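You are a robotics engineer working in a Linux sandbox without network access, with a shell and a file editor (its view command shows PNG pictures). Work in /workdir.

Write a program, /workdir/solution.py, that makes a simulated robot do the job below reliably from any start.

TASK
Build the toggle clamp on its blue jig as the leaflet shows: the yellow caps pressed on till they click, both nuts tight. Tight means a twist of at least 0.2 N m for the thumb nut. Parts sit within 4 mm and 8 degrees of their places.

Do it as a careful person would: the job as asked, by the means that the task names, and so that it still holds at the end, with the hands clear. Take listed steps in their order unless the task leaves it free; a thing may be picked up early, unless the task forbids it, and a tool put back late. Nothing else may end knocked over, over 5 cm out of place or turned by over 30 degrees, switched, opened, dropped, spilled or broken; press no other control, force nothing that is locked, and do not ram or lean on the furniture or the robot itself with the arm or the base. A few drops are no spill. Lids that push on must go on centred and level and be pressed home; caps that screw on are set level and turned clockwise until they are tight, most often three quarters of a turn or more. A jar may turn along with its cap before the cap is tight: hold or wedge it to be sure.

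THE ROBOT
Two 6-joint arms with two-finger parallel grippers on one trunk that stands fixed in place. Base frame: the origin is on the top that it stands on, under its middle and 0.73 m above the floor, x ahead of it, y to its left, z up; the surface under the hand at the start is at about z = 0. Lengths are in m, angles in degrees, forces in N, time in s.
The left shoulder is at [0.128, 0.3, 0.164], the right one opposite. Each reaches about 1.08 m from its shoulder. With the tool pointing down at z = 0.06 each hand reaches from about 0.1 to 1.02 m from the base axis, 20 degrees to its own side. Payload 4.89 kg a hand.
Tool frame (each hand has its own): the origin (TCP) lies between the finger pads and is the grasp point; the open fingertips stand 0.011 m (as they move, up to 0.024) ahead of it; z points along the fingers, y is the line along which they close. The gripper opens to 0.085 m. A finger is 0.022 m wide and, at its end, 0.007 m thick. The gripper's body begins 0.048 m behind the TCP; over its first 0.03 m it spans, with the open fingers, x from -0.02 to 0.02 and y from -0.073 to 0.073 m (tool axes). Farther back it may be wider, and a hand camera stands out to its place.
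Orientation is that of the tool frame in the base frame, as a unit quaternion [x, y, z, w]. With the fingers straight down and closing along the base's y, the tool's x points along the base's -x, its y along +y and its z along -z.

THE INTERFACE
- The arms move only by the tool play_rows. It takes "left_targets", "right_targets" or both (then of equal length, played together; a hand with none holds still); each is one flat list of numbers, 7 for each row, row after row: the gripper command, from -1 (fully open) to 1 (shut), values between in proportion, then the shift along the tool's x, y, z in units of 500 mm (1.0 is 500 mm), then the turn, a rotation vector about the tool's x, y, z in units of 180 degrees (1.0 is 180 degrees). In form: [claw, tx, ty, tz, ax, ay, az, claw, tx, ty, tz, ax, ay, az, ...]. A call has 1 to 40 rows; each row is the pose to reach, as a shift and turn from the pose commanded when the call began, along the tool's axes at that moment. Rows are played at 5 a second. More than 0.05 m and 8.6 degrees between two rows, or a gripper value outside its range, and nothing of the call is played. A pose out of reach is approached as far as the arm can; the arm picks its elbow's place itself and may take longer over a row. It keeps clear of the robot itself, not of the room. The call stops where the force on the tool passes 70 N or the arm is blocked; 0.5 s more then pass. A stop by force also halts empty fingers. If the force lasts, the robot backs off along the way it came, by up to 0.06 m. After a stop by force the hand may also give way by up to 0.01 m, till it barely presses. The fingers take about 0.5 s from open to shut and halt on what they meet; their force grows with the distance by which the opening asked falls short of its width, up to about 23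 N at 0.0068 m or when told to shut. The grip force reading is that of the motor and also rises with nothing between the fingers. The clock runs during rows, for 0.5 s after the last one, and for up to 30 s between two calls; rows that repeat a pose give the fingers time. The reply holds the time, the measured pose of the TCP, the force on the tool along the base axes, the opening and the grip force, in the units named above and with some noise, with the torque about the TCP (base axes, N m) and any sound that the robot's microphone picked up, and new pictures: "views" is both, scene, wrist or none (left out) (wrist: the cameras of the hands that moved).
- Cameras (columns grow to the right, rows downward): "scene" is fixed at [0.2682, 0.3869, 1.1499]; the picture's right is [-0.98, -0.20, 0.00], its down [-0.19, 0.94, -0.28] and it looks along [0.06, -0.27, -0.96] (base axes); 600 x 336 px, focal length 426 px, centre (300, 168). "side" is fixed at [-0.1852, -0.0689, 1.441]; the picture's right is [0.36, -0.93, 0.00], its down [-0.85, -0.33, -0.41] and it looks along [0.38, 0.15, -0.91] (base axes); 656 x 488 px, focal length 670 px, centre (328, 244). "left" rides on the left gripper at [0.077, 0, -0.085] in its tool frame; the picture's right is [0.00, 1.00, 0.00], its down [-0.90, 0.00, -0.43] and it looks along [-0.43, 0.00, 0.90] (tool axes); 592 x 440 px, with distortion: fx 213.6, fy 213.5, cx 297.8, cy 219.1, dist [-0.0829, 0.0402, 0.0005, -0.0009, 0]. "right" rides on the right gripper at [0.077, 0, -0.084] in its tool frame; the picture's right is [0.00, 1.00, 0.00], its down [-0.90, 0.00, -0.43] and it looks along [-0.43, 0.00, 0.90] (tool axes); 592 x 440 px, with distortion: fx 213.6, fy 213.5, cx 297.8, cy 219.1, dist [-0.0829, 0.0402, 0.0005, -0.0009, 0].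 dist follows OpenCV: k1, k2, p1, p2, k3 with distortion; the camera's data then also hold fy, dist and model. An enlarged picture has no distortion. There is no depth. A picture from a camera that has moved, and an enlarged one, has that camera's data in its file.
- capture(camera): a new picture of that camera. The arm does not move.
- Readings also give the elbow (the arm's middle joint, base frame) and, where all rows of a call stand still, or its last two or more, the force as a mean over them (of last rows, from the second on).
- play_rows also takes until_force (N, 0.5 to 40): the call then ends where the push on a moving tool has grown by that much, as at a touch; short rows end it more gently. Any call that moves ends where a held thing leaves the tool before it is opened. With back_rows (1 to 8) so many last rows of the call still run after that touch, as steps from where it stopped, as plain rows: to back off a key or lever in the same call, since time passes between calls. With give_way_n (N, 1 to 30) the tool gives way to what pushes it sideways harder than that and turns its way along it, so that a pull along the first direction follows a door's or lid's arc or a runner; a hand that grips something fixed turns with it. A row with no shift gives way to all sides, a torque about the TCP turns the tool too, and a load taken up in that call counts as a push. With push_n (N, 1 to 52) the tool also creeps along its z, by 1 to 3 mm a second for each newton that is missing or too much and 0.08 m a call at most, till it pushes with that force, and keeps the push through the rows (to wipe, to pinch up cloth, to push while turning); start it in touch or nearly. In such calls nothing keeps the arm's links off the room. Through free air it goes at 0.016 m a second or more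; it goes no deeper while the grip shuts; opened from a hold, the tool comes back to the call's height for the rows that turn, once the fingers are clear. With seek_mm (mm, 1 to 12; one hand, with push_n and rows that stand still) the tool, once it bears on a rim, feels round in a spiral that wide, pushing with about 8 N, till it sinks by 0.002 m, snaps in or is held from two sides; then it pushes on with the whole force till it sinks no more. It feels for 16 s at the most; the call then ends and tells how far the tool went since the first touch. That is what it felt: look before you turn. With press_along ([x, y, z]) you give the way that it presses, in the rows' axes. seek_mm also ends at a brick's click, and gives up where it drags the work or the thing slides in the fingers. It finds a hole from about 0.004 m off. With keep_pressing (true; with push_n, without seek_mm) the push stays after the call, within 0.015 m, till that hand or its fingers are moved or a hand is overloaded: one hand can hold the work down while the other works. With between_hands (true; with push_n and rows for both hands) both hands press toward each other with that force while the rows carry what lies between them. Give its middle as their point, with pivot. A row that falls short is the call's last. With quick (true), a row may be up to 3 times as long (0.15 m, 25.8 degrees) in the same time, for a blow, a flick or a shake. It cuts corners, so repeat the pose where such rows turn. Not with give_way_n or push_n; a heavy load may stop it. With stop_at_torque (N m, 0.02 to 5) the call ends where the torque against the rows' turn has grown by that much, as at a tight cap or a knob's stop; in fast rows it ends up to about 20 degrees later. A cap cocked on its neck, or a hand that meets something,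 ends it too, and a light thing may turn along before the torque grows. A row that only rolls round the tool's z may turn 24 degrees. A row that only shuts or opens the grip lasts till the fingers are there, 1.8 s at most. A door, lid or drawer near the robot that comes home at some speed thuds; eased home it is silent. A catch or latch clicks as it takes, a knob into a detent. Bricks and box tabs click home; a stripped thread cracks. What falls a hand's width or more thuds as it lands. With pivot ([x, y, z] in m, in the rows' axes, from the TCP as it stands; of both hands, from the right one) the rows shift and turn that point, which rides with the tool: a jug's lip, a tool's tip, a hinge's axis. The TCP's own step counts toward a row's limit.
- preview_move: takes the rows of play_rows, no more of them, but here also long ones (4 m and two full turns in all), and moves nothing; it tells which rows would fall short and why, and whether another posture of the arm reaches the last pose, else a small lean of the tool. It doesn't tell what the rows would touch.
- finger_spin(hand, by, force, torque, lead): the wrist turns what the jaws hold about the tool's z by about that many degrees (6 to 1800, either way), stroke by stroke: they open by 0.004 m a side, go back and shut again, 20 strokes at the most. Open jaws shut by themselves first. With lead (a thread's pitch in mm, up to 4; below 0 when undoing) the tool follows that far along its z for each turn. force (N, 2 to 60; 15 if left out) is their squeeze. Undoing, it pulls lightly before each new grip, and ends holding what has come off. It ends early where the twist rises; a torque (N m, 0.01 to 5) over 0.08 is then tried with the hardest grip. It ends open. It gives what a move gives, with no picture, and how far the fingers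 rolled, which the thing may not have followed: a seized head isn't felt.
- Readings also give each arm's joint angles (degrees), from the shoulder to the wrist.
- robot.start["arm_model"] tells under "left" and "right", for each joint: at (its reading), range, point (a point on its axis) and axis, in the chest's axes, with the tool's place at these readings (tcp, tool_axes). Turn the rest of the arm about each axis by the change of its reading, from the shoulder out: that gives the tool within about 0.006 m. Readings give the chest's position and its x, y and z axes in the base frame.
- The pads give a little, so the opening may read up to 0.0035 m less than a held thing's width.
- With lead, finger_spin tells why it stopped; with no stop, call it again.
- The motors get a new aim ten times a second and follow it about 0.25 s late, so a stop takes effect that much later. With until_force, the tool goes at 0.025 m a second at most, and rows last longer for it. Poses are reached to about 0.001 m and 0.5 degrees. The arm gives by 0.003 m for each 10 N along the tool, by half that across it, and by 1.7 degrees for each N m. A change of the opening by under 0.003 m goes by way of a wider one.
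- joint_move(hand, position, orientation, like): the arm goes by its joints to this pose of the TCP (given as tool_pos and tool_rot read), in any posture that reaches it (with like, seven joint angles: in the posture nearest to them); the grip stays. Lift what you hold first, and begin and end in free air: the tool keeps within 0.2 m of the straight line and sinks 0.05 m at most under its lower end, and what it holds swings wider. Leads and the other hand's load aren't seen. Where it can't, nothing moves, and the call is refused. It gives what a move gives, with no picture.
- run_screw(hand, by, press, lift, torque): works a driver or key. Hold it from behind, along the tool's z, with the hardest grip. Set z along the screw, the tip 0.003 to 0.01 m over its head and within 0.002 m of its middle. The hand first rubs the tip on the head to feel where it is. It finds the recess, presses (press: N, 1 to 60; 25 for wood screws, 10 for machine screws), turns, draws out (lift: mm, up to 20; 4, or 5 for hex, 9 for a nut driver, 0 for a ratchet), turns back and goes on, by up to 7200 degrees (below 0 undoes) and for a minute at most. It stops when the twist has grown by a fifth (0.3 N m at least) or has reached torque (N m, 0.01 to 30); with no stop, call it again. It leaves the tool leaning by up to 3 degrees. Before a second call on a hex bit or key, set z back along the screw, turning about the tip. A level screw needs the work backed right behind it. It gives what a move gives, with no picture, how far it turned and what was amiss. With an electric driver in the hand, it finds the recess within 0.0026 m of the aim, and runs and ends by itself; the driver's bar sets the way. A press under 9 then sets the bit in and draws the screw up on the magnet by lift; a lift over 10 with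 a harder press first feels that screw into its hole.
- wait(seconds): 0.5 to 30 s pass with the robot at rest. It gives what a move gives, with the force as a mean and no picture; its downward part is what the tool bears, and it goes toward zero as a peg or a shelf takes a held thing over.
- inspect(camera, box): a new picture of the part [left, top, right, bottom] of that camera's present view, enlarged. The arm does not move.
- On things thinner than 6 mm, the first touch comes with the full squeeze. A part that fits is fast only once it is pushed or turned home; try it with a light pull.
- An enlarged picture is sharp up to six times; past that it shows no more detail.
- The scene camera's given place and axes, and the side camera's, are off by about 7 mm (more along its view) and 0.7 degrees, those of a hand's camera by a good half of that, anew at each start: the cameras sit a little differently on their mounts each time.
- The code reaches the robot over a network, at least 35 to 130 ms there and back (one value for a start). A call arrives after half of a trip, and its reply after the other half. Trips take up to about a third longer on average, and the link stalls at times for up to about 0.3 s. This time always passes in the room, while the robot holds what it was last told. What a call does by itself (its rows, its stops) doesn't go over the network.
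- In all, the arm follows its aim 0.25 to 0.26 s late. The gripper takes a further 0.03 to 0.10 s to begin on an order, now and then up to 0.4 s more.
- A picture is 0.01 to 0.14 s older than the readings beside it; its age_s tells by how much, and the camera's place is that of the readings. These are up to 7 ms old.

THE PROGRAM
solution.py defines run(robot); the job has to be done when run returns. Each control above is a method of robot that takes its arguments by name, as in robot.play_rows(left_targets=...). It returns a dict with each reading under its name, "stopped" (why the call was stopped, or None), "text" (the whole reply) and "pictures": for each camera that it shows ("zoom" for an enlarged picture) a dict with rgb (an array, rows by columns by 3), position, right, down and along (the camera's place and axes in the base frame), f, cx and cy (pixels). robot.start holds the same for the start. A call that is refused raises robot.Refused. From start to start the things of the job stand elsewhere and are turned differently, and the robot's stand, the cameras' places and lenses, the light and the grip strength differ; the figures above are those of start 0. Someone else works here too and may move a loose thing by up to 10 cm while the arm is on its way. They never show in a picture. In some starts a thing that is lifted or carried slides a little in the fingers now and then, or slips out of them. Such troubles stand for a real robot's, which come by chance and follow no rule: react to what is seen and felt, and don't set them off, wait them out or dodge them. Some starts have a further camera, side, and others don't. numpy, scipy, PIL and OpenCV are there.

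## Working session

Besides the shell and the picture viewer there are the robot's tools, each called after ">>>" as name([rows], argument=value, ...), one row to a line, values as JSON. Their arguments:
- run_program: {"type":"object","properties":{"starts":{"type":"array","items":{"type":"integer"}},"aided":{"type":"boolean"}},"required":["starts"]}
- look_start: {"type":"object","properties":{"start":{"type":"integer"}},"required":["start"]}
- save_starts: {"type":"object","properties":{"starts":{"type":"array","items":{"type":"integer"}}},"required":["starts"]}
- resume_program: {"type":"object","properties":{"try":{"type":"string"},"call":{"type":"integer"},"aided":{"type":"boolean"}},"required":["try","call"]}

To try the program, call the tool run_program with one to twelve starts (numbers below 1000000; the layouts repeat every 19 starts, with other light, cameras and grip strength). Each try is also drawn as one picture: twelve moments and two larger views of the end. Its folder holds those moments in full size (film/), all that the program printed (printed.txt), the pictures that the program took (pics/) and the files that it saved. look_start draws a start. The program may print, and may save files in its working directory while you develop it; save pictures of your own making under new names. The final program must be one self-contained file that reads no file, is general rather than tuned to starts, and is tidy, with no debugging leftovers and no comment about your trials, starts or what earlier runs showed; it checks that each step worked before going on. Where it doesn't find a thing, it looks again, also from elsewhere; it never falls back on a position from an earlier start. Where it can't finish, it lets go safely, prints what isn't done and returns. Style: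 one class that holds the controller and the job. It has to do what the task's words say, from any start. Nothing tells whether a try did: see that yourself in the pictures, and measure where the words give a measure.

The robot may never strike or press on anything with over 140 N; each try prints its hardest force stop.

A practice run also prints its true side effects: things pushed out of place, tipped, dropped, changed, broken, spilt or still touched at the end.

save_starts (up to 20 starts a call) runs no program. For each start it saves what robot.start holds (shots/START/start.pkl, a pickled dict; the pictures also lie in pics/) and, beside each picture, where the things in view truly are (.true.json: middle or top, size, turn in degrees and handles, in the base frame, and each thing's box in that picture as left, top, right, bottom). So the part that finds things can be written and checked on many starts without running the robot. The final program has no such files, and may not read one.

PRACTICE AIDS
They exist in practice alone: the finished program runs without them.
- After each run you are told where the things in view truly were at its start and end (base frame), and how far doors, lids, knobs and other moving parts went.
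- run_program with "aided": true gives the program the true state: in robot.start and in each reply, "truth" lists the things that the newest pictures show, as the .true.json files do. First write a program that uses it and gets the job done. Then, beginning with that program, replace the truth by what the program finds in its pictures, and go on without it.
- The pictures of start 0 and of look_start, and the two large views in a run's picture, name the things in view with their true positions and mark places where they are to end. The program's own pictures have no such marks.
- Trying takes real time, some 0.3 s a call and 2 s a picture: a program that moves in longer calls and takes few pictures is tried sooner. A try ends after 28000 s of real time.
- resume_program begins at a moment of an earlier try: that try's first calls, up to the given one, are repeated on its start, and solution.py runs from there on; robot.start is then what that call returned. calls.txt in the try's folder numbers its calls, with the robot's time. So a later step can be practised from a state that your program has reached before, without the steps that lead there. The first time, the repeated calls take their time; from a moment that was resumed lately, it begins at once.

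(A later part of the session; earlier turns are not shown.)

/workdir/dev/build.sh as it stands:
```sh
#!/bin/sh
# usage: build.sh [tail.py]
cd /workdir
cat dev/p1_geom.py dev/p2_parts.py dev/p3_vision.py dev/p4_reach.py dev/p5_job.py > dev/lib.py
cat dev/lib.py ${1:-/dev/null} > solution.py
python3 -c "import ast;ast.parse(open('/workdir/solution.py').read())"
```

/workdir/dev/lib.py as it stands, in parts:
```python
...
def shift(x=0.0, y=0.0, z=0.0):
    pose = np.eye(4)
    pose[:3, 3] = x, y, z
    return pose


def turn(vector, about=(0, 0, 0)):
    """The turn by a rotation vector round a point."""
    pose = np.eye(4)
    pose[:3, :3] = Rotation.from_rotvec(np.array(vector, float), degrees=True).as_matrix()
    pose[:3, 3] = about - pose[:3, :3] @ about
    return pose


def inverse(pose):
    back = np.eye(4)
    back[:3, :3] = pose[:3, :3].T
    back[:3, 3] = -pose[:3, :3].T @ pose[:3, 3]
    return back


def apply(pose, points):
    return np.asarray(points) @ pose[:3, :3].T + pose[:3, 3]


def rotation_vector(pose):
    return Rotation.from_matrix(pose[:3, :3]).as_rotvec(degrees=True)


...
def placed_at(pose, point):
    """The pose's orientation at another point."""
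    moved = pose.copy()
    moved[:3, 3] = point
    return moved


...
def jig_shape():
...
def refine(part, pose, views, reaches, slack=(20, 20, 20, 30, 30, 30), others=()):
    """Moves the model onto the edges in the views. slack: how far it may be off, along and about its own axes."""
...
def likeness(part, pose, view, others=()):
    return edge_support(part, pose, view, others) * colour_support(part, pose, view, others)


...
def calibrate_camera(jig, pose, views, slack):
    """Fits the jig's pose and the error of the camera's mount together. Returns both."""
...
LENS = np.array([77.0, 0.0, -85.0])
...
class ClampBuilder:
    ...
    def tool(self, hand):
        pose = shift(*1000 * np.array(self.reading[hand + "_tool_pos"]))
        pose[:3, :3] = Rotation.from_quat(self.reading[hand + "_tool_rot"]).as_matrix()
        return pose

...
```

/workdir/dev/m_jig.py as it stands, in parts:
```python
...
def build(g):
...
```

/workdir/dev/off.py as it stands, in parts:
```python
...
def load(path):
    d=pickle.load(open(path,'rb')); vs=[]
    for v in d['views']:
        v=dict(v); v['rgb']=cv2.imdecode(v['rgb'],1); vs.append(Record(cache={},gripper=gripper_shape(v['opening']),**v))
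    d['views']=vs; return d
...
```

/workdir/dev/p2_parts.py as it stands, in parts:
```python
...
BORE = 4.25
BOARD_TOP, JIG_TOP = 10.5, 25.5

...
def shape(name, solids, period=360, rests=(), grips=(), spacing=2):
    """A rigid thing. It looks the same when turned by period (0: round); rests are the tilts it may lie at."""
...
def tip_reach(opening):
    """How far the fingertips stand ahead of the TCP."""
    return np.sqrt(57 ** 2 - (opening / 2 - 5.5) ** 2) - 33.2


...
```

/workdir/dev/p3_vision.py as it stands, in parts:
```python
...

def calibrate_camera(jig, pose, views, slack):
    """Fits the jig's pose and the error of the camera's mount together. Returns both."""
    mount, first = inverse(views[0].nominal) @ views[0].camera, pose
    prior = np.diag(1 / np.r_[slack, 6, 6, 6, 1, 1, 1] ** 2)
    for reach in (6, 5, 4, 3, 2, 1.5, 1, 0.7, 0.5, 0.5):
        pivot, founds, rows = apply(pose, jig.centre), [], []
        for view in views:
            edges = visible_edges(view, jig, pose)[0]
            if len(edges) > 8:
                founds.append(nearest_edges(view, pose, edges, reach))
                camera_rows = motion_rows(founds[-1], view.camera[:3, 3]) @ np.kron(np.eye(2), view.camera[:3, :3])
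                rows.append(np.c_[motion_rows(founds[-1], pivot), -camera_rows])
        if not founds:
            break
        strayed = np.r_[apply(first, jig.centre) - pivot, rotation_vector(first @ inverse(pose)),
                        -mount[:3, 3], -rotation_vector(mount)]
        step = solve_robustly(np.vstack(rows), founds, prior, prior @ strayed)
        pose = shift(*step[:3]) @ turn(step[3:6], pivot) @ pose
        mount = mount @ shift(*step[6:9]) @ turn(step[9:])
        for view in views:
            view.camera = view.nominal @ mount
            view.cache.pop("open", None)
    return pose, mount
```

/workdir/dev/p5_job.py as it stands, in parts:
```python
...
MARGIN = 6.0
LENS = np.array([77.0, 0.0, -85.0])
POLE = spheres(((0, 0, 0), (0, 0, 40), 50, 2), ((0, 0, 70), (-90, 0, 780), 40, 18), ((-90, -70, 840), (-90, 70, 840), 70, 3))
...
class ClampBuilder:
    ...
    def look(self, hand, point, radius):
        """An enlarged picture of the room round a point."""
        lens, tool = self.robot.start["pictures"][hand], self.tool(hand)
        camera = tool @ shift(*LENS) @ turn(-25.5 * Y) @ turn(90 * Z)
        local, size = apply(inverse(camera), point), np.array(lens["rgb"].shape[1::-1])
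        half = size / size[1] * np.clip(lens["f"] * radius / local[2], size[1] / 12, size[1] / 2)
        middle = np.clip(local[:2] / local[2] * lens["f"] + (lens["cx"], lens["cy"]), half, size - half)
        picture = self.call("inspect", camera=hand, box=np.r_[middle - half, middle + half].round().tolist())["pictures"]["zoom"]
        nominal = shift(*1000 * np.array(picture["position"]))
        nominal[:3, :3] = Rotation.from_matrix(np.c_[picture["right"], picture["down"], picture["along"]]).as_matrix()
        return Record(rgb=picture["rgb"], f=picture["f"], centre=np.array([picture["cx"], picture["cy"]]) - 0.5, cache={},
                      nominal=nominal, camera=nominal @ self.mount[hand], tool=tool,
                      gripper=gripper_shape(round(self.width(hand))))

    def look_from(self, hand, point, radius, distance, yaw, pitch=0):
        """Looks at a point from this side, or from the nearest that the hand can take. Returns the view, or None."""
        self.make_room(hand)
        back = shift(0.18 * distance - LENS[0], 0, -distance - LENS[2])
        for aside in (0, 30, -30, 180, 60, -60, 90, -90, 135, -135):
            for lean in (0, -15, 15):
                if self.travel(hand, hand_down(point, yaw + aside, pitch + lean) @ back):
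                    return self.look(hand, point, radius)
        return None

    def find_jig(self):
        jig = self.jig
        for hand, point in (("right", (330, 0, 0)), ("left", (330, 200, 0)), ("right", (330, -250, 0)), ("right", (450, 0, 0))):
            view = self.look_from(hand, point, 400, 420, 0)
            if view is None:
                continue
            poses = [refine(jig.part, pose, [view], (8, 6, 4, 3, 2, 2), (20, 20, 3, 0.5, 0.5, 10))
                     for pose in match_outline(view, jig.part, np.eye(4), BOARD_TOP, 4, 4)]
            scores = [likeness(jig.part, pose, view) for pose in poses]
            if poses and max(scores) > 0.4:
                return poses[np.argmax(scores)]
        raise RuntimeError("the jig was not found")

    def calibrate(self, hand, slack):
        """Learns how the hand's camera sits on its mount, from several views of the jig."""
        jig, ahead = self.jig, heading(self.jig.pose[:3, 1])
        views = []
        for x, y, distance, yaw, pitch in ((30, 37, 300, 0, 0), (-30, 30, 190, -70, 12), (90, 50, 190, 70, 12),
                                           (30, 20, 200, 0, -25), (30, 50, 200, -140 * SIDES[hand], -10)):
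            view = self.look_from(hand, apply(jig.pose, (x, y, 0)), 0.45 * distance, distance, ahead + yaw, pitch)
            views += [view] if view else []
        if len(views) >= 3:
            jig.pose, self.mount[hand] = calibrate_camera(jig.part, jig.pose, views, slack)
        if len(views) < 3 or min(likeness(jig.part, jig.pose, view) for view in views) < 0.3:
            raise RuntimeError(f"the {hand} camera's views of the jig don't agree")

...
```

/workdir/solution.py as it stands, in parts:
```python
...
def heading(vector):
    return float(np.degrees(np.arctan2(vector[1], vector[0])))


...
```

>>> run_program(starts=[1,2,3,4,5,6,7,8,9])

```text
start 1: the program ran to its end; ended at 96 s after 52 calls; force stops 0; side effects: none; picture: runs/009_start1/film.png
truly, at the start (base frame, m): clamp foot middle [0.179, 0.134, 0.028], turned -60.0 degrees; clamp arm middle [0.321, 0.387, 0.025], turned -128.0 degrees; short link middle [0.303, 0.26, 0.025], turned -148.0 degrees; clamp handle middle [0.533, -0.25, 0.017], turned -95.0 degrees; cover strap middle [0.393, -0.18, 0.018], turned -90.0 degrees; pivot cap middle [0.437, -0.203, 0.016], turned -7.0 degrees; pivot cap middle [0.48, 0.035, 0.016], turned -38.0 degrees; thumb nut middle [0.501, -0.094, 0.018], turned -91.0 degrees; thumb nut middle [0.331, -0.32, 0.009], turned -109.0 degrees; toggle clamp leaflet middle [0.648, 0.398, 0.133], turned -90.0 degrees; clamp jig middle [0.35, 0.07, 0.025], turned -90.0 degrees; toggle clamp kit board middle [0.373, 0.07, 0.006], turned -90.0 degrees
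truly, at the end (base frame, m): clamp foot middle [0.179, 0.134, 0.028], turned -60.0 degrees; clamp arm middle [0.321, 0.387, 0.025], turned -128.0 degrees; short link middle [0.303, 0.26, 0.025], turned -148.0 degrees; clamp handle middle [0.533, -0.25, 0.017], turned -95.0 degrees; cover strap middle [0.393, -0.18, 0.018], turned -90.0 degrees; pivot cap middle [0.437, -0.203, 0.016], turned -7.0 degrees; pivot cap middle [0.48, 0.035, 0.016], turned -38.0 degrees; thumb nut middle [0.501, -0.094, 0.018], turned -91.0 degrees; thumb nut middle [0.331, -0.32, 0.009], turned -109.0 degrees; toggle clamp leaflet middle [0.648, 0.398, 0.133], turned -90.0 degrees
jig [352.38  70.71  26.22] [ -0.    -0.   -90.05] 9.619452714920044
right jig [350.77  70.12  25.18] [  0.01  -0.01 -90.21] mount [-0.36 -2.57 -0.5 ] [-0.19 -0.18  0.13] [0.91 0.95 0.9  0.91 0.94]
STOP play_rows stopped in row 8 (right hand): the force on the tool changed by as much as was asked; the commanded pose now lies on the row's line, as far along as the tool got
   touch 23.70498183416155 0.0 23.70498183416155
left jig [351.51  69.8   24.38] [  0.02  -0.03 -89.97] mount [1.54 2.45 1.11] [-0.06 -0.21  0.2 ] [0.91 0.76 0.87 0.92 0.93]
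STOP play_rows stopped in row 8 (left hand): the force on the tool changed by as much as was asked; the commanded pose now lies on the row's line, as far along as the tool got
   touch 24.485751261270494 -0.6 24.485751261270494
done 95.7 105.64578652381897

start 2: the program ran to its end; ended at 94 s after 51 calls; force stops 0; side effects: none; picture: runs/009_start2/film.png
truly, at the start (base frame, m): clamp foot middle [0.213, 0.332, 0.032], turned 79.0 degrees; clamp arm middle [0.434, 0.263, 0.025], turned -116.0 degrees; short link middle [0.2, 0.013, 0.015], turned -10.0 degrees; clamp handle middle [0.517, -0.317, 0.017], turned -150.0 degrees; cover strap middle [0.259, -0.367, 0.018], turned -166.0 degrees; pivot cap middle [0.385, -0.395, 0.016], turned 61.0 degrees; pivot cap middle [0.14, -0.043, 0.006], turned 70.0 degrees; thumb nut middle [0.34, -0.291, 0.017], turned -80.0 degrees; thumb nut middle [0.48, -0.084, 0.017], turned 171.0 degrees; toggle clamp leaflet middle [0.645, 0.31, 0.133], turned -90.0 degrees; clamp jig middle [0.35, -0.03, 0.025], turned -90.0 degrees; toggle clamp kit board middle [0.373, -0.03, 0.006], turned -90.0 degrees
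truly, at the end (base frame, m): clamp foot middle [0.213, 0.332, 0.032], turned 79.0 degrees; clamp arm middle [0.434, 0.263, 0.025], turned -116.0 degrees; short link middle [0.2, 0.013, 0.015], turned -10.0 degrees; clamp handle middle [0.517, -0.317, 0.017], turned -150.0 degrees; cover strap middle [0.259, -0.367, 0.018], turned -166.0 degrees; pivot cap middle [0.385, -0.395, 0.016], turned 61.0 degrees; pivot cap middle [0.14, -0.043, 0.006], turned 70.0 degrees; thumb nut middle [0.34, -0.291, 0.017], turned -80.0 degrees; thumb nut middle [0.48, -0.084, 0.017], turned 171.0 degrees; toggle clamp leaflet middle [0.645, 0.31, 0.133], turned -90.0 degrees
jig [346.68 -23.78  21.99] [  0.   0. -90.] 7.839202642440796
right jig [350.74 -29.74  25.19] [  0.01  -0.01 -90.23] mount [-3.88  3.87 -1.77] [-0.23 -0.37  0.11] [0.93 0.96 0.93 0.93 0.94]
STOP play_rows stopped in row 9 (right hand): the force on the tool changed by as much as was asked; the commanded pose now lies on the row's line, as far along as the tool got
   touch 23.70240709096576 0.6 23.70240709096576
left jig [350.69 -29.12  24.81] [  0.02  -0.01 -90.17] mount [-0.78  3.3  -0.34] [ 0.51 -0.06 -0.  ] [0.93 0.94 0.94 0.92 0.93]
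STOP play_rows stopped in row 9 (left hand): the force on the tool changed by as much as was asked; the commanded pose now lies on the row's line, as far along as the tool got
   touch 24.076143386489164 0.3 24.076143386489164
done 94.3 108.14992690086365

start 3: the program ran to its end; ended at 93 s after 50 calls; force stops 0; side effects: none; picture: runs/009_start3/film.png
truly, at the start (base frame, m): clamp foot middle [0.231, 0.335, 0.032], turned -152.0 degrees; clamp arm middle [0.386, 0.23, 0.025], turned -168.0 degrees; short link middle [0.337, 0.33, 0.025], turned 119.0 degrees; clamp handle middle [0.489, -0.26, 0.017], turned -130.0 degrees; cover strap middle [0.468, -0.085, 0.014], turned 14.0 degrees; pivot cap middle [0.22, -0.243, 0.016], turned 60.0 degrees; pivot cap middle [0.322, -0.32, 0.016], turned -23.0 degrees; thumb nut middle [0.187, -0.143, 0.017], turned 156.0 degrees; thumb nut middle [0.233, -0.333, 0.017], turned -104.0 degrees; toggle clamp leaflet middle [0.6, 0.359, 0.133], turned -89.0 degrees
truly, at the end (base frame, m): clamp foot middle [0.231, 0.335, 0.032], turned -152.0 degrees; clamp arm middle [0.386, 0.23, 0.025], turned -168.0 degrees; short link middle [0.337, 0.33, 0.025], turned 119.0 degrees; clamp handle middle [0.489, -0.26, 0.017], turned -130.0 degrees; cover strap middle [0.468, -0.085, 0.014], turned 14.0 degrees; pivot cap middle [0.22, -0.243, 0.016], turned 60.0 degrees; pivot cap middle [0.322, -0.32, 0.016], turned -23.0 degrees; thumb nut middle [0.187, -0.143, 0.017], turned 156.0 degrees; thumb nut middle [0.233, -0.333, 0.017], turned -104.0 degrees; toggle clamp leaflet middle [0.6, 0.359, 0.133], turned -89.0 degrees
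jig [304.64  19.08  22.9 ] [  0.     0.   -89.99] 7.449168920516968
right jig [300.34  20.17  25.47] [  0.    -0.   -89.94] mount [ 3.25 -2.39 -5.  ] [ 0.01 -0.27 -0.18] [0.94 0.96 0.82 0.95 0.98]
STOP play_rows stopped in row 9 (right hand): the force on the tool changed by as much as was asked; the commanded pose now lies on the row's line, as far along as the tool got
   touch 23.630766952701816 0.4 23.630766952701816
left jig [300.37  20.79  24.32] [ -0.    -0.01 -89.84] mount [-1.93 -4.39  3.55] [ 0.02 -0.18  0.05] [0.91 0.94 0.9  0.9  0.95]
STOP play_rows stopped in row 8 (left hand): the force on the tool changed by as much as was asked; the commanded pose now lies on the row's line, as far along as the tool got
   touch 24.67696560636811 -0.3 24.67696560636811
done 92.7 106.84825801849365

start 4: the program ran to its end; ended at 93 s after 51 calls; force stops 0; side effects: none; picture: runs/009_start4/film.png
truly, at the start (base frame, m): clamp foot middle [0.306, 0.233, 0.032], turned 63.0 degrees; clamp arm middle [0.443, 0.284, 0.025], turned -121.0 degrees; short link middle [0.182, 0.235, 0.015], turned -47.0 degrees; clamp handle middle [0.572, -0.322, 0.012], turned -155.0 degrees; cover strap middle [0.172, -0.168, 0.008], turned 57.0 degrees; pivot cap middle [0.493, -0.107, 0.016], turned 8.0 degrees; pivot cap middle [0.157, -0.002, 0.006], turned 16.0 degrees; thumb nut middle [0.177, -0.059, 0.007], turned 17.0 degrees; thumb nut middle [0.224, -0.282, 0.017], turned 101.0 degrees; toggle clamp leaflet middle [0.645, 0.31, 0.133], turned -90.0 degrees; clamp jig middle [0.35, -0.03, 0.025], turned -90.0 degrees; toggle clamp kit board middle [0.373, -0.03, 0.006], turned -90.0 degrees
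truly, at the end (base frame, m): clamp foot middle [0.306, 0.233, 0.032], turned 63.0 degrees; clamp arm middle [0.443, 0.284, 0.025], turned -121.0 degrees; short link middle [0.182, 0.235, 0.015], turned -47.0 degrees; clamp handle middle [0.572, -0.322, 0.012], turned -155.0 degrees; cover strap middle [0.172, -0.168, 0.008], turned 57.0 degrees; pivot cap middle [0.493, -0.107, 0.016], turned 8.0 degrees; pivot cap middle [0.157, -0.002, 0.006], turned 16.0 degrees; thumb nut middle [0.177, -0.059, 0.007], turned 17.0 degrees; thumb nut middle [0.224, -0.282, 0.017], turned 101.0 degrees; toggle clamp leaflet middle [0.645, 0.31, 0.133], turned -90.0 degrees
jig [352.95 -31.45  23.71] [ -0.   -0.  -90.1] 8.739713907241821
right jig [350.39 -30.07  25.44] [  0.    -0.01 -90.  ] mount [ 1.84 -1.05 -3.1 ] [ 0.13 -0.04 -0.09] [0.94 0.96 0.95 0.95 0.98]
STOP play_rows stopped in row 10 (right hand): the force on the tool changed by as much as was asked; the commanded pose now lies on the row's line, as far along as the tool got
   touch 23.361559408615133 -0.3 23.361559408615133
left jig [350.37 -30.74  24.6 ] [  0.01  -0.02 -89.92] mount [3.09 0.2  3.9 ] [ 0.39 -0.16 -0.05] [0.93 0.96 0.94 0.91 0.96]
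STOP play_rows stopped in row 8 (left hand): the force on the tool changed by as much as was asked; the commanded pose now lies on the row's line, as far along as the tool got
   touch 24.284922917879317 0.1 24.284922917879317
done 92.7 108.01608109474182

start 5: the program ran to its end; ended at 97 s after 55 calls; force stops 0; side effects: none; picture: runs/009_start5/film.png
truly, at the start (base frame, m): clamp foot middle [0.169, 0.188, 0.028], turned 173.0 degrees; clamp arm middle [0.258, 0.415, 0.025], turned 30.0 degrees; short link middle [0.533, 0.11, 0.025], turned 154.0 degrees; clamp handle middle [0.5, -0.263, 0.017], turned -80.0 degrees; cover strap middle [0.299, -0.299, 0.014], turned -57.0 degrees; pivot cap middle [0.147, -0.167, 0.006], turned 24.0 degrees; pivot cap middle [0.137, 0.104, 0.006], turned 22.0 degrees; thumb nut middle [0.514, -0.036, 0.017], turned 128.0 degrees; thumb nut middle [0.408, -0.306, 0.017], turned 87.0 degrees; toggle clamp leaflet middle [0.651, 0.394, 0.133], turned -91.0 degrees; toggle clamp kit board middle [0.373, 0.07, 0.006], turned -90.0 degrees; clamp jig middle [0.35, 0.07, 0.025], turned -90.0 degrees
truly, at the end (base frame, m): clamp foot middle [0.169, 0.188, 0.028], turned 173.0 degrees; clamp arm middle [0.258, 0.415, 0.025], turned 30.0 degrees; short link middle [0.533, 0.11, 0.025], turned 154.0 degrees; clamp handle middle [0.5, -0.263, 0.017], turned -80.0 degrees; cover strap middle [0.299, -0.299, 0.014], turned -57.0 degrees; pivot cap middle [0.147, -0.167, 0.006], turned 24.0 degrees; pivot cap middle [0.137, 0.104, 0.006], turned 22.0 degrees; thumb nut middle [0.514, -0.036, 0.017], turned 128.0 degrees; thumb nut middle [0.408, -0.306, 0.017], turned 87.0 degrees; toggle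 clamp leaflet middle [0.651, 0.394, 0.133], turned -91.0 degrees
jig [350.09  67.84  24.02] [  0.     0.   -89.37] 9.859260559082031
right jig [350.43  69.6   25.68] [  0.    -0.01 -90.03] mount [ 1.45 -1.   -2.47] [-0.24 -0.09  0.68] [0.94 0.96 0.9  0.9  0.93]
STOP play_rows stopped in row 9 (right hand): the force on the tool changed by as much as was asked; the commanded pose now lies on the row's line, as far along as the tool got
   touch 23.208276190834944 0.3 23.208276190834944
left jig [350.92  69.18  24.71] [  0.01  -0.03 -89.95] mount [ 1.24 -0.05  1.23] [0.57 0.29 0.26] [0.94 0.95 0.79 0.94 0.94]
STOP play_rows stopped in row 7 (left hand): the force on the tool changed by as much as was asked; the commanded pose now lies on the row's line, as far along as the tool got
   touch 24.26521844347442 -0.6 24.26521844347442
done 96.5 110.88209962844849

start 6: the program ran to its end; ended at 94 s after 52 calls; force stops 0; side effects: none; picture: runs/009_start6/film.png
truly, at the start (base frame, m): clamp foot middle [0.179, 0.306, 0.028], turned 114.0 degrees; clamp arm middle [0.387, 0.391, 0.025], turned 97.0 degrees; short link middle [0.168, 0.047, 0.015], turned -86.0 degrees; clamp handle middle [0.481, -0.211, 0.017], turned -42.0 degrees; cover strap middle [0.186, -0.143, 0.008], turned 82.0 degrees; pivot cap middle [0.333, -0.294, 0.016], turned -6.0 degrees; pivot cap middle [0.083, -0.152, 0.006], turned -111.0 degrees; thumb nut middle [0.308, -0.229, 0.017], turned 104.0 degrees; thumb nut middle [0.283, -0.29, 0.017], turned -138.0 degrees; toggle clamp leaflet middle [0.645, 0.41, 0.133], turned -90.0 degrees; clamp jig middle [0.351, 0.07, 0.025], turned -90.0 degrees; toggle clamp kit board middle [0.373, 0.07, 0.006], turned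 -90.0 degrees
truly, at the end (base frame, m): clamp foot middle [0.179, 0.306, 0.028], turned 114.0 degrees; clamp arm middle [0.387, 0.391, 0.025], turned 97.0 degrees; short link middle [0.168, 0.047, 0.015], turned -86.0 degrees; clamp handle middle [0.481, -0.211, 0.017], turned -42.0 degrees; cover strap middle [0.186, -0.143, 0.008], turned 82.0 degrees; pivot cap middle [0.333, -0.294, 0.016], turned -6.0 degrees; pivot cap middle [0.083, -0.152, 0.006], turned -111.0 degrees; thumb nut middle [0.308, -0.229, 0.017], turned 104.0 degrees; thumb nut middle [0.283, -0.29, 0.017], turned -138.0 degrees; toggle clamp leaflet middle [0.645, 0.41, 0.133], turned -90.0 degrees
jig [349.65  73.88  24.91] [ -0.    -0.   -90.08] 8.88148546218872
right jig [350.33  70.12  25.78] [  0.01  -0.   -89.86] mount [-2.79 -0.09 -2.3 ] [-0.32 -0.08 -0.22] [0.9  0.94 0.94 0.89 0.94]
STOP play_rows stopped in row 10 (right hand): the force on the tool changed by as much as was asked; the commanded pose now lies on the row's line, as far along as the tool got
   touch 23.117009743073396 0.7 23.117009743073396
left jig [349.23  70.25  24.39] [  0.01  -0.01 -89.88] mount [ 0.9   0.43 -1.43] [-0.19 -0.07 -0.04] [0.94 0.96 0.92 0.91 0.97]
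STOP play_rows stopped in row 8 (left hand): the force on the tool changed by as much as was asked; the commanded pose now lies on the row's line, as far along as the tool got
   touch 24.506741423571963 0.2 24.506741423571963
done 93.7 105.38474225997925

start 7: the program crashed; ended at 33 s after 18 calls; force stops 0; side effects: none; picture: runs/009_start7/film.png
truly, at the start (base frame, m): clamp foot middle [0.223, 0.361, 0.032], turned 79.0 degrees; clamp arm middle [0.405, 0.314, 0.025], turned -66.0 degrees; short link middle [0.191, 0.007, 0.015], turned -14.0 degrees; clamp handle middle [0.55, -0.263, 0.014], turned -6.0 degrees; cover strap middle [0.537, -0.088, 0.014], turned 140.0 degrees; pivot cap middle [0.159, -0.158, 0.006], turned -25.0 degrees; pivot cap middle [0.162, 0.067, 0.006], turned -120.0 degrees; thumb nut middle [0.397, -0.32, 0.017], turned 0.0 degrees; thumb nut middle [0.26, -0.152, 0.017], turned 13.0 degrees; toggle clamp leaflet middle [0.65, 0.363, 0.133], turned -91.0 degrees
truly, at the end (base frame, m): clamp foot middle [0.223, 0.361, 0.032], turned 79.0 degrees; clamp arm middle [0.405, 0.314, 0.025], turned -66.0 degrees; short link middle [0.191, 0.007, 0.015], turned -14.0 degrees; clamp handle middle [0.55, -0.263, 0.014], turned -6.0 degrees; cover strap middle [0.537, -0.088, 0.014], turned 140.0 degrees; pivot cap middle [0.159, -0.158, 0.006], turned -25.0 degrees; pivot cap middle [0.162, 0.067, 0.006], turned -120.0 degrees; thumb nut middle [0.397, -0.32, 0.017], turned 0.0 degrees; thumb nut middle [0.26, -0.152, 0.017], turned 13.0 degrees; clamp jig middle [0.35, 0.02, 0.025], turned -90.0 degrees; toggle clamp kit board middle [0.373, 0.02, 0.006], turned -90.0 degrees; toggle clamp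 leaflet middle [0.65, 0.363, 0.133], turned -91.0 degrees
jig [349.57  28.11  27.78] [  0.     0.   -89.77] 9.769400596618652
Traceback (most recent call last):
  File "solution.py", line 879, in run
    b.tag = 'cal'; n = len(b.log); b.calibrate(hand, slack)
                                   ~~~~~~~~~~~^^^^^^^^^^^^^
  File "solution.py", line 843, in calibrate
    raise RuntimeError(f"the {hand} camera's views of the jig don't agree")
RuntimeError: the right camera's views of the jig don't agree

start 8: the program ran to its end; ended at 92 s after 52 calls; force stops 0; side effects: none; picture: runs/009_start8/film.png
truly, at the start (base frame, m): clamp foot middle [0.176, 0.338, 0.022], turned 87.0 degrees; clamp arm middle [0.416, 0.397, 0.025], turned 6.0 degrees; short link middle [0.281, 0.318, 0.025], turned 75.0 degrees; clamp handle middle [0.554, -0.086, 0.013], turned -87.0 degrees; cover strap middle [0.561, 0.102, 0.013], turned 54.0 degrees; pivot cap middle [0.167, -0.1, 0.006], turned 61.0 degrees; pivot cap middle [0.223, -0.162, 0.016], turned -73.0 degrees; thumb nut middle [0.292, -0.16, 0.017], turned -43.0 degrees; thumb nut middle [0.445, -0.296, 0.017], turned 2.0 degrees; toggle clamp leaflet middle [0.652, 0.443, 0.133], turned -90.0 degrees; clamp jig middle [0.35, 0.07, 0.025], turned -90.0 degrees; toggle clamp kit board middle [0.373, 0.07, 0.006], turned -90.0 degrees
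truly, at the end (base frame, m): clamp foot middle [0.176, 0.338, 0.022], turned 87.0 degrees; clamp arm middle [0.416, 0.397, 0.025], turned 6.0 degrees; short link middle [0.281, 0.318, 0.025], turned 75.0 degrees; clamp handle middle [0.554, -0.086, 0.013], turned -87.0 degrees; cover strap middle [0.561, 0.102, 0.013], turned 54.0 degrees; pivot cap middle [0.167, -0.1, 0.006], turned 61.0 degrees; pivot cap middle [0.223, -0.162, 0.016], turned -73.0 degrees; thumb nut middle [0.292, -0.16, 0.017], turned -43.0 degrees; thumb nut middle [0.445, -0.296, 0.017], turned 2.0 degrees; toggle clamp leaflet middle [0.652, 0.443, 0.133], turned -90.0 degrees
jig [350.87  68.75  32.15] [  0.   0. -90.] 8.915624380111694
right jig [350.49  70.02  25.38] [  0.01  -0.01 -89.93] mount [1.17 0.99 6.14] [ 0.58  0.01 -0.06] [0.9  0.95 0.95 0.91 0.92]
STOP play_rows stopped in row 8 (right hand): the force on the tool changed by as much as was asked; the commanded pose now lies on the row's line, as far along as the tool got
   touch 23.412524450275402 -0.5 23.412524450275402
left jig [350.43  69.2   24.73] [  0.01  -0.03 -89.71] mount [-0.55  0.01  5.5 ] [-0.18 -0.43  0.01] [0.95 0.95 0.93 0.96 0.97]
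STOP play_rows stopped in row 9 (left hand): the force on the tool changed by as much as was asked; the commanded pose now lies on the row's line, as far along as the tool got
   touch 24.24869734035253 0.0 24.24869734035253
done 92.2 105.92598795890808

start 9: the program ran to its end; ended at 97 s after 51 calls; force stops 0; side effects: none; picture: runs/009_start9/film.png
truly, at the start (base frame, m): clamp foot middle [0.25, 0.31, 0.032], turned 31.0 degrees; clamp arm middle [0.456, 0.245, 0.025], turned 100.0 degrees; short link middle [0.557, 0.047, 0.02], turned -72.0 degrees; clamp handle middle [0.507, -0.239, 0.017], turned -147.0 degrees; cover strap middle [0.175, 0.026, 0.014], turned 161.0 degrees; pivot cap middle [0.25, -0.317, 0.016], turned 157.0 degrees; pivot cap middle [0.251, -0.23, 0.016], turned 83.0 degrees; thumb nut middle [0.165, -0.132, 0.007], turned 127.0 degrees; thumb nut middle [0.498, -0.089, 0.017], turned 69.0 degrees; toggle clamp leaflet middle [0.645, 0.36, 0.133], turned -90.0 degrees; toggle clamp kit board middle [0.373, 0.02, 0.006], turned -90.0 degrees; clamp jig middle [0.35, 0.02, 0.025], turned -90.0 degrees
truly, at the end (base frame, m): clamp foot middle [0.25, 0.31, 0.032], turned 31.0 degrees; clamp arm middle [0.456, 0.245, 0.025], turned 100.0 degrees; short link middle [0.558, 0.047, 0.02], turned -72.0 degrees; clamp handle middle [0.507, -0.239, 0.017], turned -147.0 degrees; cover strap middle [0.175, 0.026, 0.014], turned 161.0 degrees; pivot cap middle [0.25, -0.317, 0.016], turned 157.0 degrees; pivot cap middle [0.251, -0.23, 0.016], turned 83.0 degrees; thumb nut middle [0.165, -0.132, 0.007], turned 127.0 degrees; thumb nut middle [0.498, -0.089, 0.017], turned 69.0 degrees; toggle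 clamp leaflet middle [0.645, 0.36, 0.133], turned -90.0 degrees
jig [347.55  22.13  29.45] [  0.     0.   -89.79] 10.721045017242432
right jig [350.51  20.27  25.38] [ -0.    -0.   -89.97] mount [-1.83 -0.72  3.94] [-0.21 -0.05  0.19] [0.92 0.94 0.94 0.91 0.92]
STOP play_rows stopped in row 8 (right hand): the force on the tool changed by as much as was asked; the commanded pose now lies on the row's line, as far along as the tool got
   touch 23.61821951506425 -0.3 23.61821951506425
left jig [349.43  20.53  24.72] [ -0.    -0.   -90.04] mount [ 5.   -1.07 -1.13] [-0.09 -0.41 -0.  ] [0.89 0.94 0.93 0.87 0.92]
STOP play_rows stopped in row 9 (left hand): the force on the tool changed by as much as was asked; the commanded pose now lies on the row's line, as far along as the tool got
   touch 24.18256218122233 0.6 24.18256218122233
done 97.1 110.16557049751282
```

```bash
cd /workdir/dev; python3 - <<'E'
from off import *
jig=jig_shape()
for s,y in ((1,70),(6,70),(7,20)):
    d=load(f'../runs/009_start{s}/views.pkl')
    T=shift(350.45,y,25.4)@turn(-90*Z)@shift(-30,-37.5)
    for v in d['views']:
        if v.tag!='cal': continue
        p=refine(jig,T,[v],(6,4,3,2,1,.7,.5,.5,.5),(20,20,20,5,5,5))
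        v.camera=T@inverse(p)@v.camera
        m=inverse(v.nominal)@v.camera
        # error at the jig, base frame, with nominal camera
        q=v.nominal@inverse(v.camera)@T
        e=inverse(v.tool)@v.nominal
        print(s,v.hand,m[:3,3],rotation_vector(m),'| at jig',apply(q,jig.centre)-apply(T,jig.centre),'| nom',e[:3,3],rotation_vector(e), round(likeness(jig,T,v),2))
E
```

```text
1 right [-2.21 -2.22 -0.67] [-0.09  0.14  0.04] | at jig [1.81 1.42 0.26] | nom [ 76.7   0.5 -84.8] [-19.98 -20.02  88.35] 0.95
1 right [-1.38 -2.73 -0.68] [-0.22  0.   -0.03] | at jig [ 1.99 -1.48 -0.22] | nom [ 77.05   0.28 -85.02] [-20.04 -20.04  88.41] 0.96
1 right [-1.32 -2.67 -0.81] [-0.21  0.14  0.02] | at jig [-0.06  2.22 -0.42] | nom [ 76.79  -0.3  -85.12] [-19.96 -19.92  88.4 ] 0.96
1 right [-1.22 -2.37 -0.56] [-0.09  0.05  0.02] | at jig [1.67 1.03 1.26] | nom [ 76.74  -0.13 -85.13] [-20.04 -20.1   88.27] 0.95
1 right [-1.11 -2.34 -0.73] [-0.22  0.13  0.04] | at jig [-1.6   0.57  0.41] | nom [ 76.94  -0.31 -85.11] [-19.98 -19.94  88.46] 0.97
1 left [1.08 1.8  0.14] [-0.05 -0.1   0.26] | at jig [-1.98 -0.92 -0.69] | nom [ 75.9   -0.31 -84.1 ] [-20.   -20.02  88.37] 0.93
1 left [0.46 2.24 0.1 ] [-0.11 -0.24  0.23] | at jig [-0.47  2.47 -0.57] | nom [ 76.21   1.04 -84.09] [-20.01 -20.05  88.32] 0.94
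1 left [2.48 2.23 0.04] [-0.15 -0.12  0.23] | at jig [ 0.96 -3.38 -0.54] | nom [ 76.59  -1.17 -83.92] [-19.91 -20.07  88.37] 0.94
1 left [ 1.66  2.86 -0.33] [ 0.01 -0.2   0.21] | at jig [-1.54 -1.1  -2.39] | nom [ 76.32  -0.3  -83.45] [-20.02 -20.06  88.36] 0.93
1 left [0.91 3.23 0.63] [-0.13 -0.26  0.18] | at jig [ 2.49  2.27 -1.57] | nom [ 76.85   0.92 -84.19] [-19.97 -19.84  88.51] 0.96
6 right [-2.62 -0.02 -1.35] [-0.27 -0.16 -0.12] | at jig [-0.83  3.61 -1.48] | nom [ 77.2   -0.27 -85.5 ] [-20.02 -19.88  88.41] 0.93
6 right [-2.52 -0.07 -1.86] [-0.36 -0.15 -0.1 ] | at jig [ 2.59  1.71 -2.18] | nom [ 77.47  -0.08 -85.14] [-20.06 -19.97  88.45] 0.96
6 right [-2.38 -0.1  -2.16] [-0.28 -0.21 -0.12] | at jig [-3.05  0.81 -2.14] | nom [ 76.82   0.34 -85.17] [-19.97 -19.94  88.35] 0.96
6 right [-2.41  0.22 -2.04] [-0.2  -0.2  -0.12] | at jig [ 0.86  3.24 -1.95] | nom [ 76.58  -0.17 -85.07] [-19.96 -19.96  88.35] 0.91
6 right [-2.56 -0.   -2.02] [-0.18 -0.17 -0.1 ] | at jig [-2.52 -2.13 -1.84] | nom [ 76.66   0.07 -85.34] [-19.96 -20.01  88.38] 0.96
6 left [ 0.4   1.75 -1.62] [-0.22 -0.07  0.1 ] | at jig [-2.02 -0.2  -2.42] | nom [ 77.8   0.2 -84.2] [-19.97 -19.94  88.39] 0.95
6 left [ 2.09  0.89 -2.3 ] [-0.3  -0.09  0.06] | at jig [-2.11  0.64 -2.73] | nom [ 77.34  -1.15 -84.02] [-19.91 -20.02  88.4 ] 0.97
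6 left [-0.02  0.55 -2.42] [-0.29 -0.12  0.07] | at jig [-0.78 -0.78 -2.65] | nom [ 76.99   1.11 -83.89] [-20.1  -19.99  88.41] 0.96
6 left [ 0.64  1.99 -1.18] [-0.2  -0.13  0.08] | at jig [-0.93 -0.23 -2.76] | nom [ 77.81   0.24 -84.53] [-20.01 -19.97  88.36] 0.95
6 left [ 2.12  0.41 -2.62] [-0.19 -0.15  0.05] | at jig [-1.5   0.87 -2.65] | nom [ 76.23  -1.07 -83.97] [-20.05 -20.    88.34] 0.97
7 right [-5.05  1.33  2.24] [ 0.25 -0.48  0.07] | at jig [-0.86  7.41  1.68] | nom [ 76.5  -0.3 -85. ] [-19.99 -20.02  88.36] 0.94
7 right [-4.88  1.23  2.04] [ 0.13 -0.55  0.03] | at jig [5.97 3.53 1.76] | nom [ 76.87   0.01 -84.83] [-20.09 -20.04  88.33] 0.96
7 right [-4.74  1.48  1.9 ] [ 0.12 -0.49  0.07] | at jig [-6.56  0.73  1.84] | nom [ 77.08  -0.01 -84.82] [-19.99 -20.05  88.32] 0.96
7 right [-4.71  1.58  1.99] [ 0.24 -0.54  0.03] | at jig [-1.86  6.66  0.58] | nom [ 76.48  -0.14 -84.79] [-20.02 -20.02  88.34] 0.94
7 right [-4.65  1.74  2.05] [ 0.14 -0.52  0.04] | at jig [-2.4  -6.36  0.94] | nom [ 76.82   0.04 -84.76] [-19.93 -19.97  88.35] 0.97
```

```bash
cd /workdir/dev; python3 - <<'E'
from off import *
jig=jig_shape()
L=shift(*LENS) @ turn(-25.5 * Y) @ turn(90 * Z)
print(rotation_vector(L))
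for s in (1,2,3,4,5,6,7,8,9):
    d=load(f'../runs/009_start{s}/views.pkl')
    for h in ('right','left'):
        vs=[v for v in d['views'] if v.tag=='cal' and v.hand==h]
        if not vs: continue
        for v in vs:
            v.nominal=placed_at(v.nominal@inverse(L),v.tool[:3,3])@L; v.camera=v.nominal.copy()
        p0=placed_at(turn(-90*Z),d['jig'][:3,3])
        p0=refine(jig,p0,vs,(12,10,8,6,5,4),(20,20,2,0.02,0.02,5))
        p,m=calibrate_camera(jig,p0,vs,(20,20,5,0.02,0.02,5))
        print(s,h,apply(p,(30,37.5,0)),rotation_vector(p),m[:3,3],rotation_vector(m),np.array([likeness(jig,p,v) for v in vs]))
E
```

```text
[-20.   -20.    88.38]
1 right [350.54  70.05  24.85] [ -0.04   0.03 -90.09] [-1.35 -2.54 -0.23] [-0.17  0.06  0.1 ] [0.93 0.95 0.96 0.92 0.96]
1 left [350.59  70.21  25.27] [  0.07  -0.03 -90.02] [1.42 2.84 1.49] [-0.01 -0.19  0.25] [0.92 0.91 0.91 0.93 0.94]
2 right [350.65 -29.88  25.05] [ -0.02  -0.02 -90.15] [-4.51  4.04 -1.59] [-0.21 -0.26  0.06] [0.95 0.96 0.94 0.95 0.96]
2 left [350.59 -29.97  24.73] [  0.07  -0.1  -90.  ] [-1.17  2.41  0.39] [ 0.36  0.03 -0.13] [0.94 0.86 0.96 0.95 0.97]
3 right [300.37  20.1   24.93] [ -0.06   0.16 -89.65] [ 2.96 -2.71 -4.24] [-0.04 -0.15 -0.42] [0.94 0.95 0.95 0.92 0.98]
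3 left [300.31  20.02  25.01] [ -0.02  -0.06 -89.74] [-2.31 -4.25  3.79] [ 0.03 -0.1  -0.02] [0.9  0.95 0.89 0.86 0.95]
4 right [350.39 -30.02  24.6 ] [ -0.01   0.16 -90.07] [ 2.09 -1.29 -2.34] [ 0.14 -0.08 -0.03] [0.92 0.96 0.88 0.95 0.95]
4 left [350.52 -30.03  24.96] [  0.02   0.04 -89.84] [3.13 0.17 4.38] [ 0.39 -0.15 -0.13] [0.93 0.94 0.94 0.95 0.96]
5 right [350.48  69.95  24.94] [ -0.02   0.09 -89.88] [ 1.44 -1.51 -1.56] [-0.31 -0.06  0.54] [0.94 0.94 0.93 0.86 0.94]
5 left [350.48  69.97  25.22] [ -0.01   0.09 -89.85] [ 0.84 -0.5   1.49] [0.46 0.39 0.19] [0.92 0.84 0.94 0.88 0.92]
6 right [350.46  70.06  24.64] [ -0.04  -0.03 -89.88] [-2.6  -0.21 -1.49] [-0.25 -0.13 -0.24] [0.91 0.95 0.72 0.9  0.94]
6 left [350.42  69.98  24.29] [  0.04   0.03 -90.01] [ 1.02 -0.04 -0.48] [-0.24 -0.13  0.08] [0.93 0.95 0.87 0.93 0.95]
7 right [350.62  20.06  24.88] [  0.02   0.01 -89.92] [-4.62  1.74  2.74] [ 0.23 -0.55 -0.04] [0.92 0.95 0.92 0.93 0.96]
8 right [350.6   70.15  25.15] [ -0.     0.01 -89.96] [1.17 1.44 6.47] [ 0.68  0.03 -0.04] [0.92 0.93 0.94 0.88 0.93]
8 left [350.43  70.08  24.88] [  0.01  -0.03 -89.97] [ 0.14 -0.06  5.98] [-0.16 -0.61  0.22] [0.94 0.95 0.92 0.97 0.97]
9 right [350.56  20.07  24.94] [ -0.02  -0.09 -90.02] [-1.93 -1.27  4.29] [-0.3  -0.05  0.24] [0.92 0.93 0.95 0.91 0.94]
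9 left [350.45  20.17  24.87] [ -0.02   0.1  -90.04] [ 4.68 -1.4  -0.46] [-0.08 -0.33  0.03] [0.91 0.94 0.95 0.89 0.94]
```

```bash
cd /workdir; python3 - <<'E'
s=open('dev/p2_parts.py').read()
s=s.replace("BOARD_TOP, JIG_TOP = 10.5, 25.5","BOARD_TOP, JIG_TOP = 10.0, 25.0").replace("** 2) - 33.2","** 2) - 32.85")
open('dev/p2_parts.py','w').write(s)
s=open('dev/p3_vision.py').read()
s=s.replace('''def calibrate_camera(jig, pose, views, slack):
    """Fits the jig's pose and the error of the camera's mount together. Returns both."""
    mount, first = inverse(views[0].nominal) @ views[0].camera, pose
    prior = np.diag(1 / np.r_[slack, 6, 6, 6, 1, 1, 1] ** 2)
    for reach in (6, 5, 4, 3, 2, 1.5, 1, 0.7, 0.5, 0.5):''','''def calibrate_camera(jig, pose, views):
    """Fits the level jig's pose and the error of the camera's mount together. Returns both."""
    mount, first = inverse(views[0].nominal) @ views[0].camera, pose
    prior = np.diag(1 / np.array([20, 20, 0.005, 0.001, 0.001, 5, 6, 6, 6, 1, 1, 1]) ** 2)
    for reach in (12, 10, 8, 6, 5, 4, 3, 2, 1.5, 1, 0.7, 0.5, 0.5):''')
open('dev/p3_vision.py','w').write(s)
s=open('dev/p5_job.py').read()
s=s.replace("LENS = np.array([77.0, 0.0, -85.0])","LENS = shift(77, 0, -85) @ turn(-25.5 * Y) @ turn(90 * Z)")
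s=s.replace('''        lens, tool = self.robot.start["pictures"][hand], self.tool(hand)
        camera = tool @ shift(*LENS) @ turn(-25.5 * Y) @ turn(90 * Z)
        local, size = apply(inverse(camera), point), np.array(lens["rgb"].shape[1::-1])''','''        lens, tool = self.robot.start["pictures"][hand], self.tool(hand)
        local, size = apply(inverse(tool @ LENS), point), np.array(lens["rgb"].shape[1::-1])''')
s=s.replace('''        nominal = shift(*1000 * np.array(picture["position"]))
        nominal[:3, :3] = Rotation.from_matrix(np.c_[picture["right"], picture["down"], picture["along"]]).as_matrix()
''','''        axes = Rotation.from_matrix(np.c_[picture["right"], picture["down"], picture["along"]])
        tool[:3, :3] = axes.as_matrix() @ LENS[:3, :3].T
''').replace("nominal=nominal, camera=nominal @ self.mount[hand]","nominal=tool @ LENS, camera=tool @ LENS @ self.mount[hand]")
s=s.replace("shift(0.18 * distance - LENS[0], 0, -distance - LENS[2])","shift(0.18 * distance - LENS[0, 3], 0, -distance - LENS[2, 3])")
s=s.replace("def calibrate(self, hand, slack):","def calibrate(self, hand):").replace("calibrate_camera(jig.part, jig.pose, views, slack)","calibrate_camera(jig.part, jig.pose, views)")
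s=s.replace('''                return poses[np.argmax(scores)]
''','''                best = poses[np.argmax(scores)]
                return shift(*best[:2, 3], JIG_TOP) @ turn(heading(best[:3, 0]) * Z)
''')
open('dev/p5_job.py','w').write(s)
E
dev/build.sh
cd dev; cat > o_fix.py <<'E'
from off import *
jig=jig_shape()
for p in sorted(glob.glob('../runs/00[89]*/views.pkl')):
    d=load(p); s=int(p.split('start')[1].split('/')[0])
    if s==7: continue
    p0=shift(*d['jig'][:2,3],25)@turn(-90*Z)
    for h in ('right','left'):
        vs=[v for v in d['views'] if v.hand==h]
        for v in vs:
            v.tool=placed_at(v.nominal@inverse(LENS),v.tool[:3,3]); v.nominal=v.tool@LENS; v.camera=v.nominal.copy()
        p0,m=calibrate_camera(jig,p0,[v for v in vs if v.tag=='cal'])
        for v in vs: v.camera=v.nominal@m
        print(s,h,apply(p0,(30,37.5,0)),rotation_vector(p0))
    out=[dict(rgb=cv2.imencode('.png', v.rgb)[1], f=v.f, centre=v.centre, nominal=v.nominal, camera=v.camera, tool=v.tool, opening=v.opening, hand=v.hand, tag=v.tag) for v in d['views']]
    pickle.dump(dict(views=out,jig=p0),open(f'../tmp/survey{s}.pkl','wb'))
E
python3 o_fix.py
```

```text
0 right [350.53  70.02  25.  ] [  0.   0. -90.]
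0 left [350.34  69.93  25.  ] [  0.     0.   -89.98]
12 right [350.52 -79.86  25.  ] [  0.    -0.   -89.81]
12 left [350.47 -79.84  25.  ] [  0.    -0.   -90.18]
1 right [350.54  70.05  25.  ] [  0.    -0.   -90.08]
1 left [350.59  70.21  25.  ] [  0.    -0.   -90.05]
2 right [350.65 -29.89  25.  ] [  0.    -0.   -90.15]
2 left [350.62 -29.95  25.  ] [  0.    -0.   -89.99]
3 right [300.34  20.1   25.  ] [ -0.    -0.   -89.68]
3 left [300.31  20.01  25.  ] [ -0.    -0.   -89.73]
4 right [350.4  -30.02  25.  ] [  0.    -0.   -90.04]
4 left [350.53 -30.03  25.  ] [  0.    -0.   -89.84]
5 right [350.46  69.95  25.  ] [ -0.   -0.  -89.9]
5 left [350.48  69.95  25.  ] [ -0.    -0.   -89.92]
6 right [350.51  70.03  25.  ] [  0.    -0.   -89.83]
6 left [350.52  69.99  25.  ] [  0.    -0.   -90.02]
8 right [350.59  70.15  25.  ] [ -0.     0.   -89.97]
8 left [350.43  70.08  25.  ] [  0.    -0.   -89.96]
9 right [350.57  20.06  25.  ] [  0.  -0. -90.]
9 left [350.45  20.18  25.  ] [  0.    -0.   -90.04]
```

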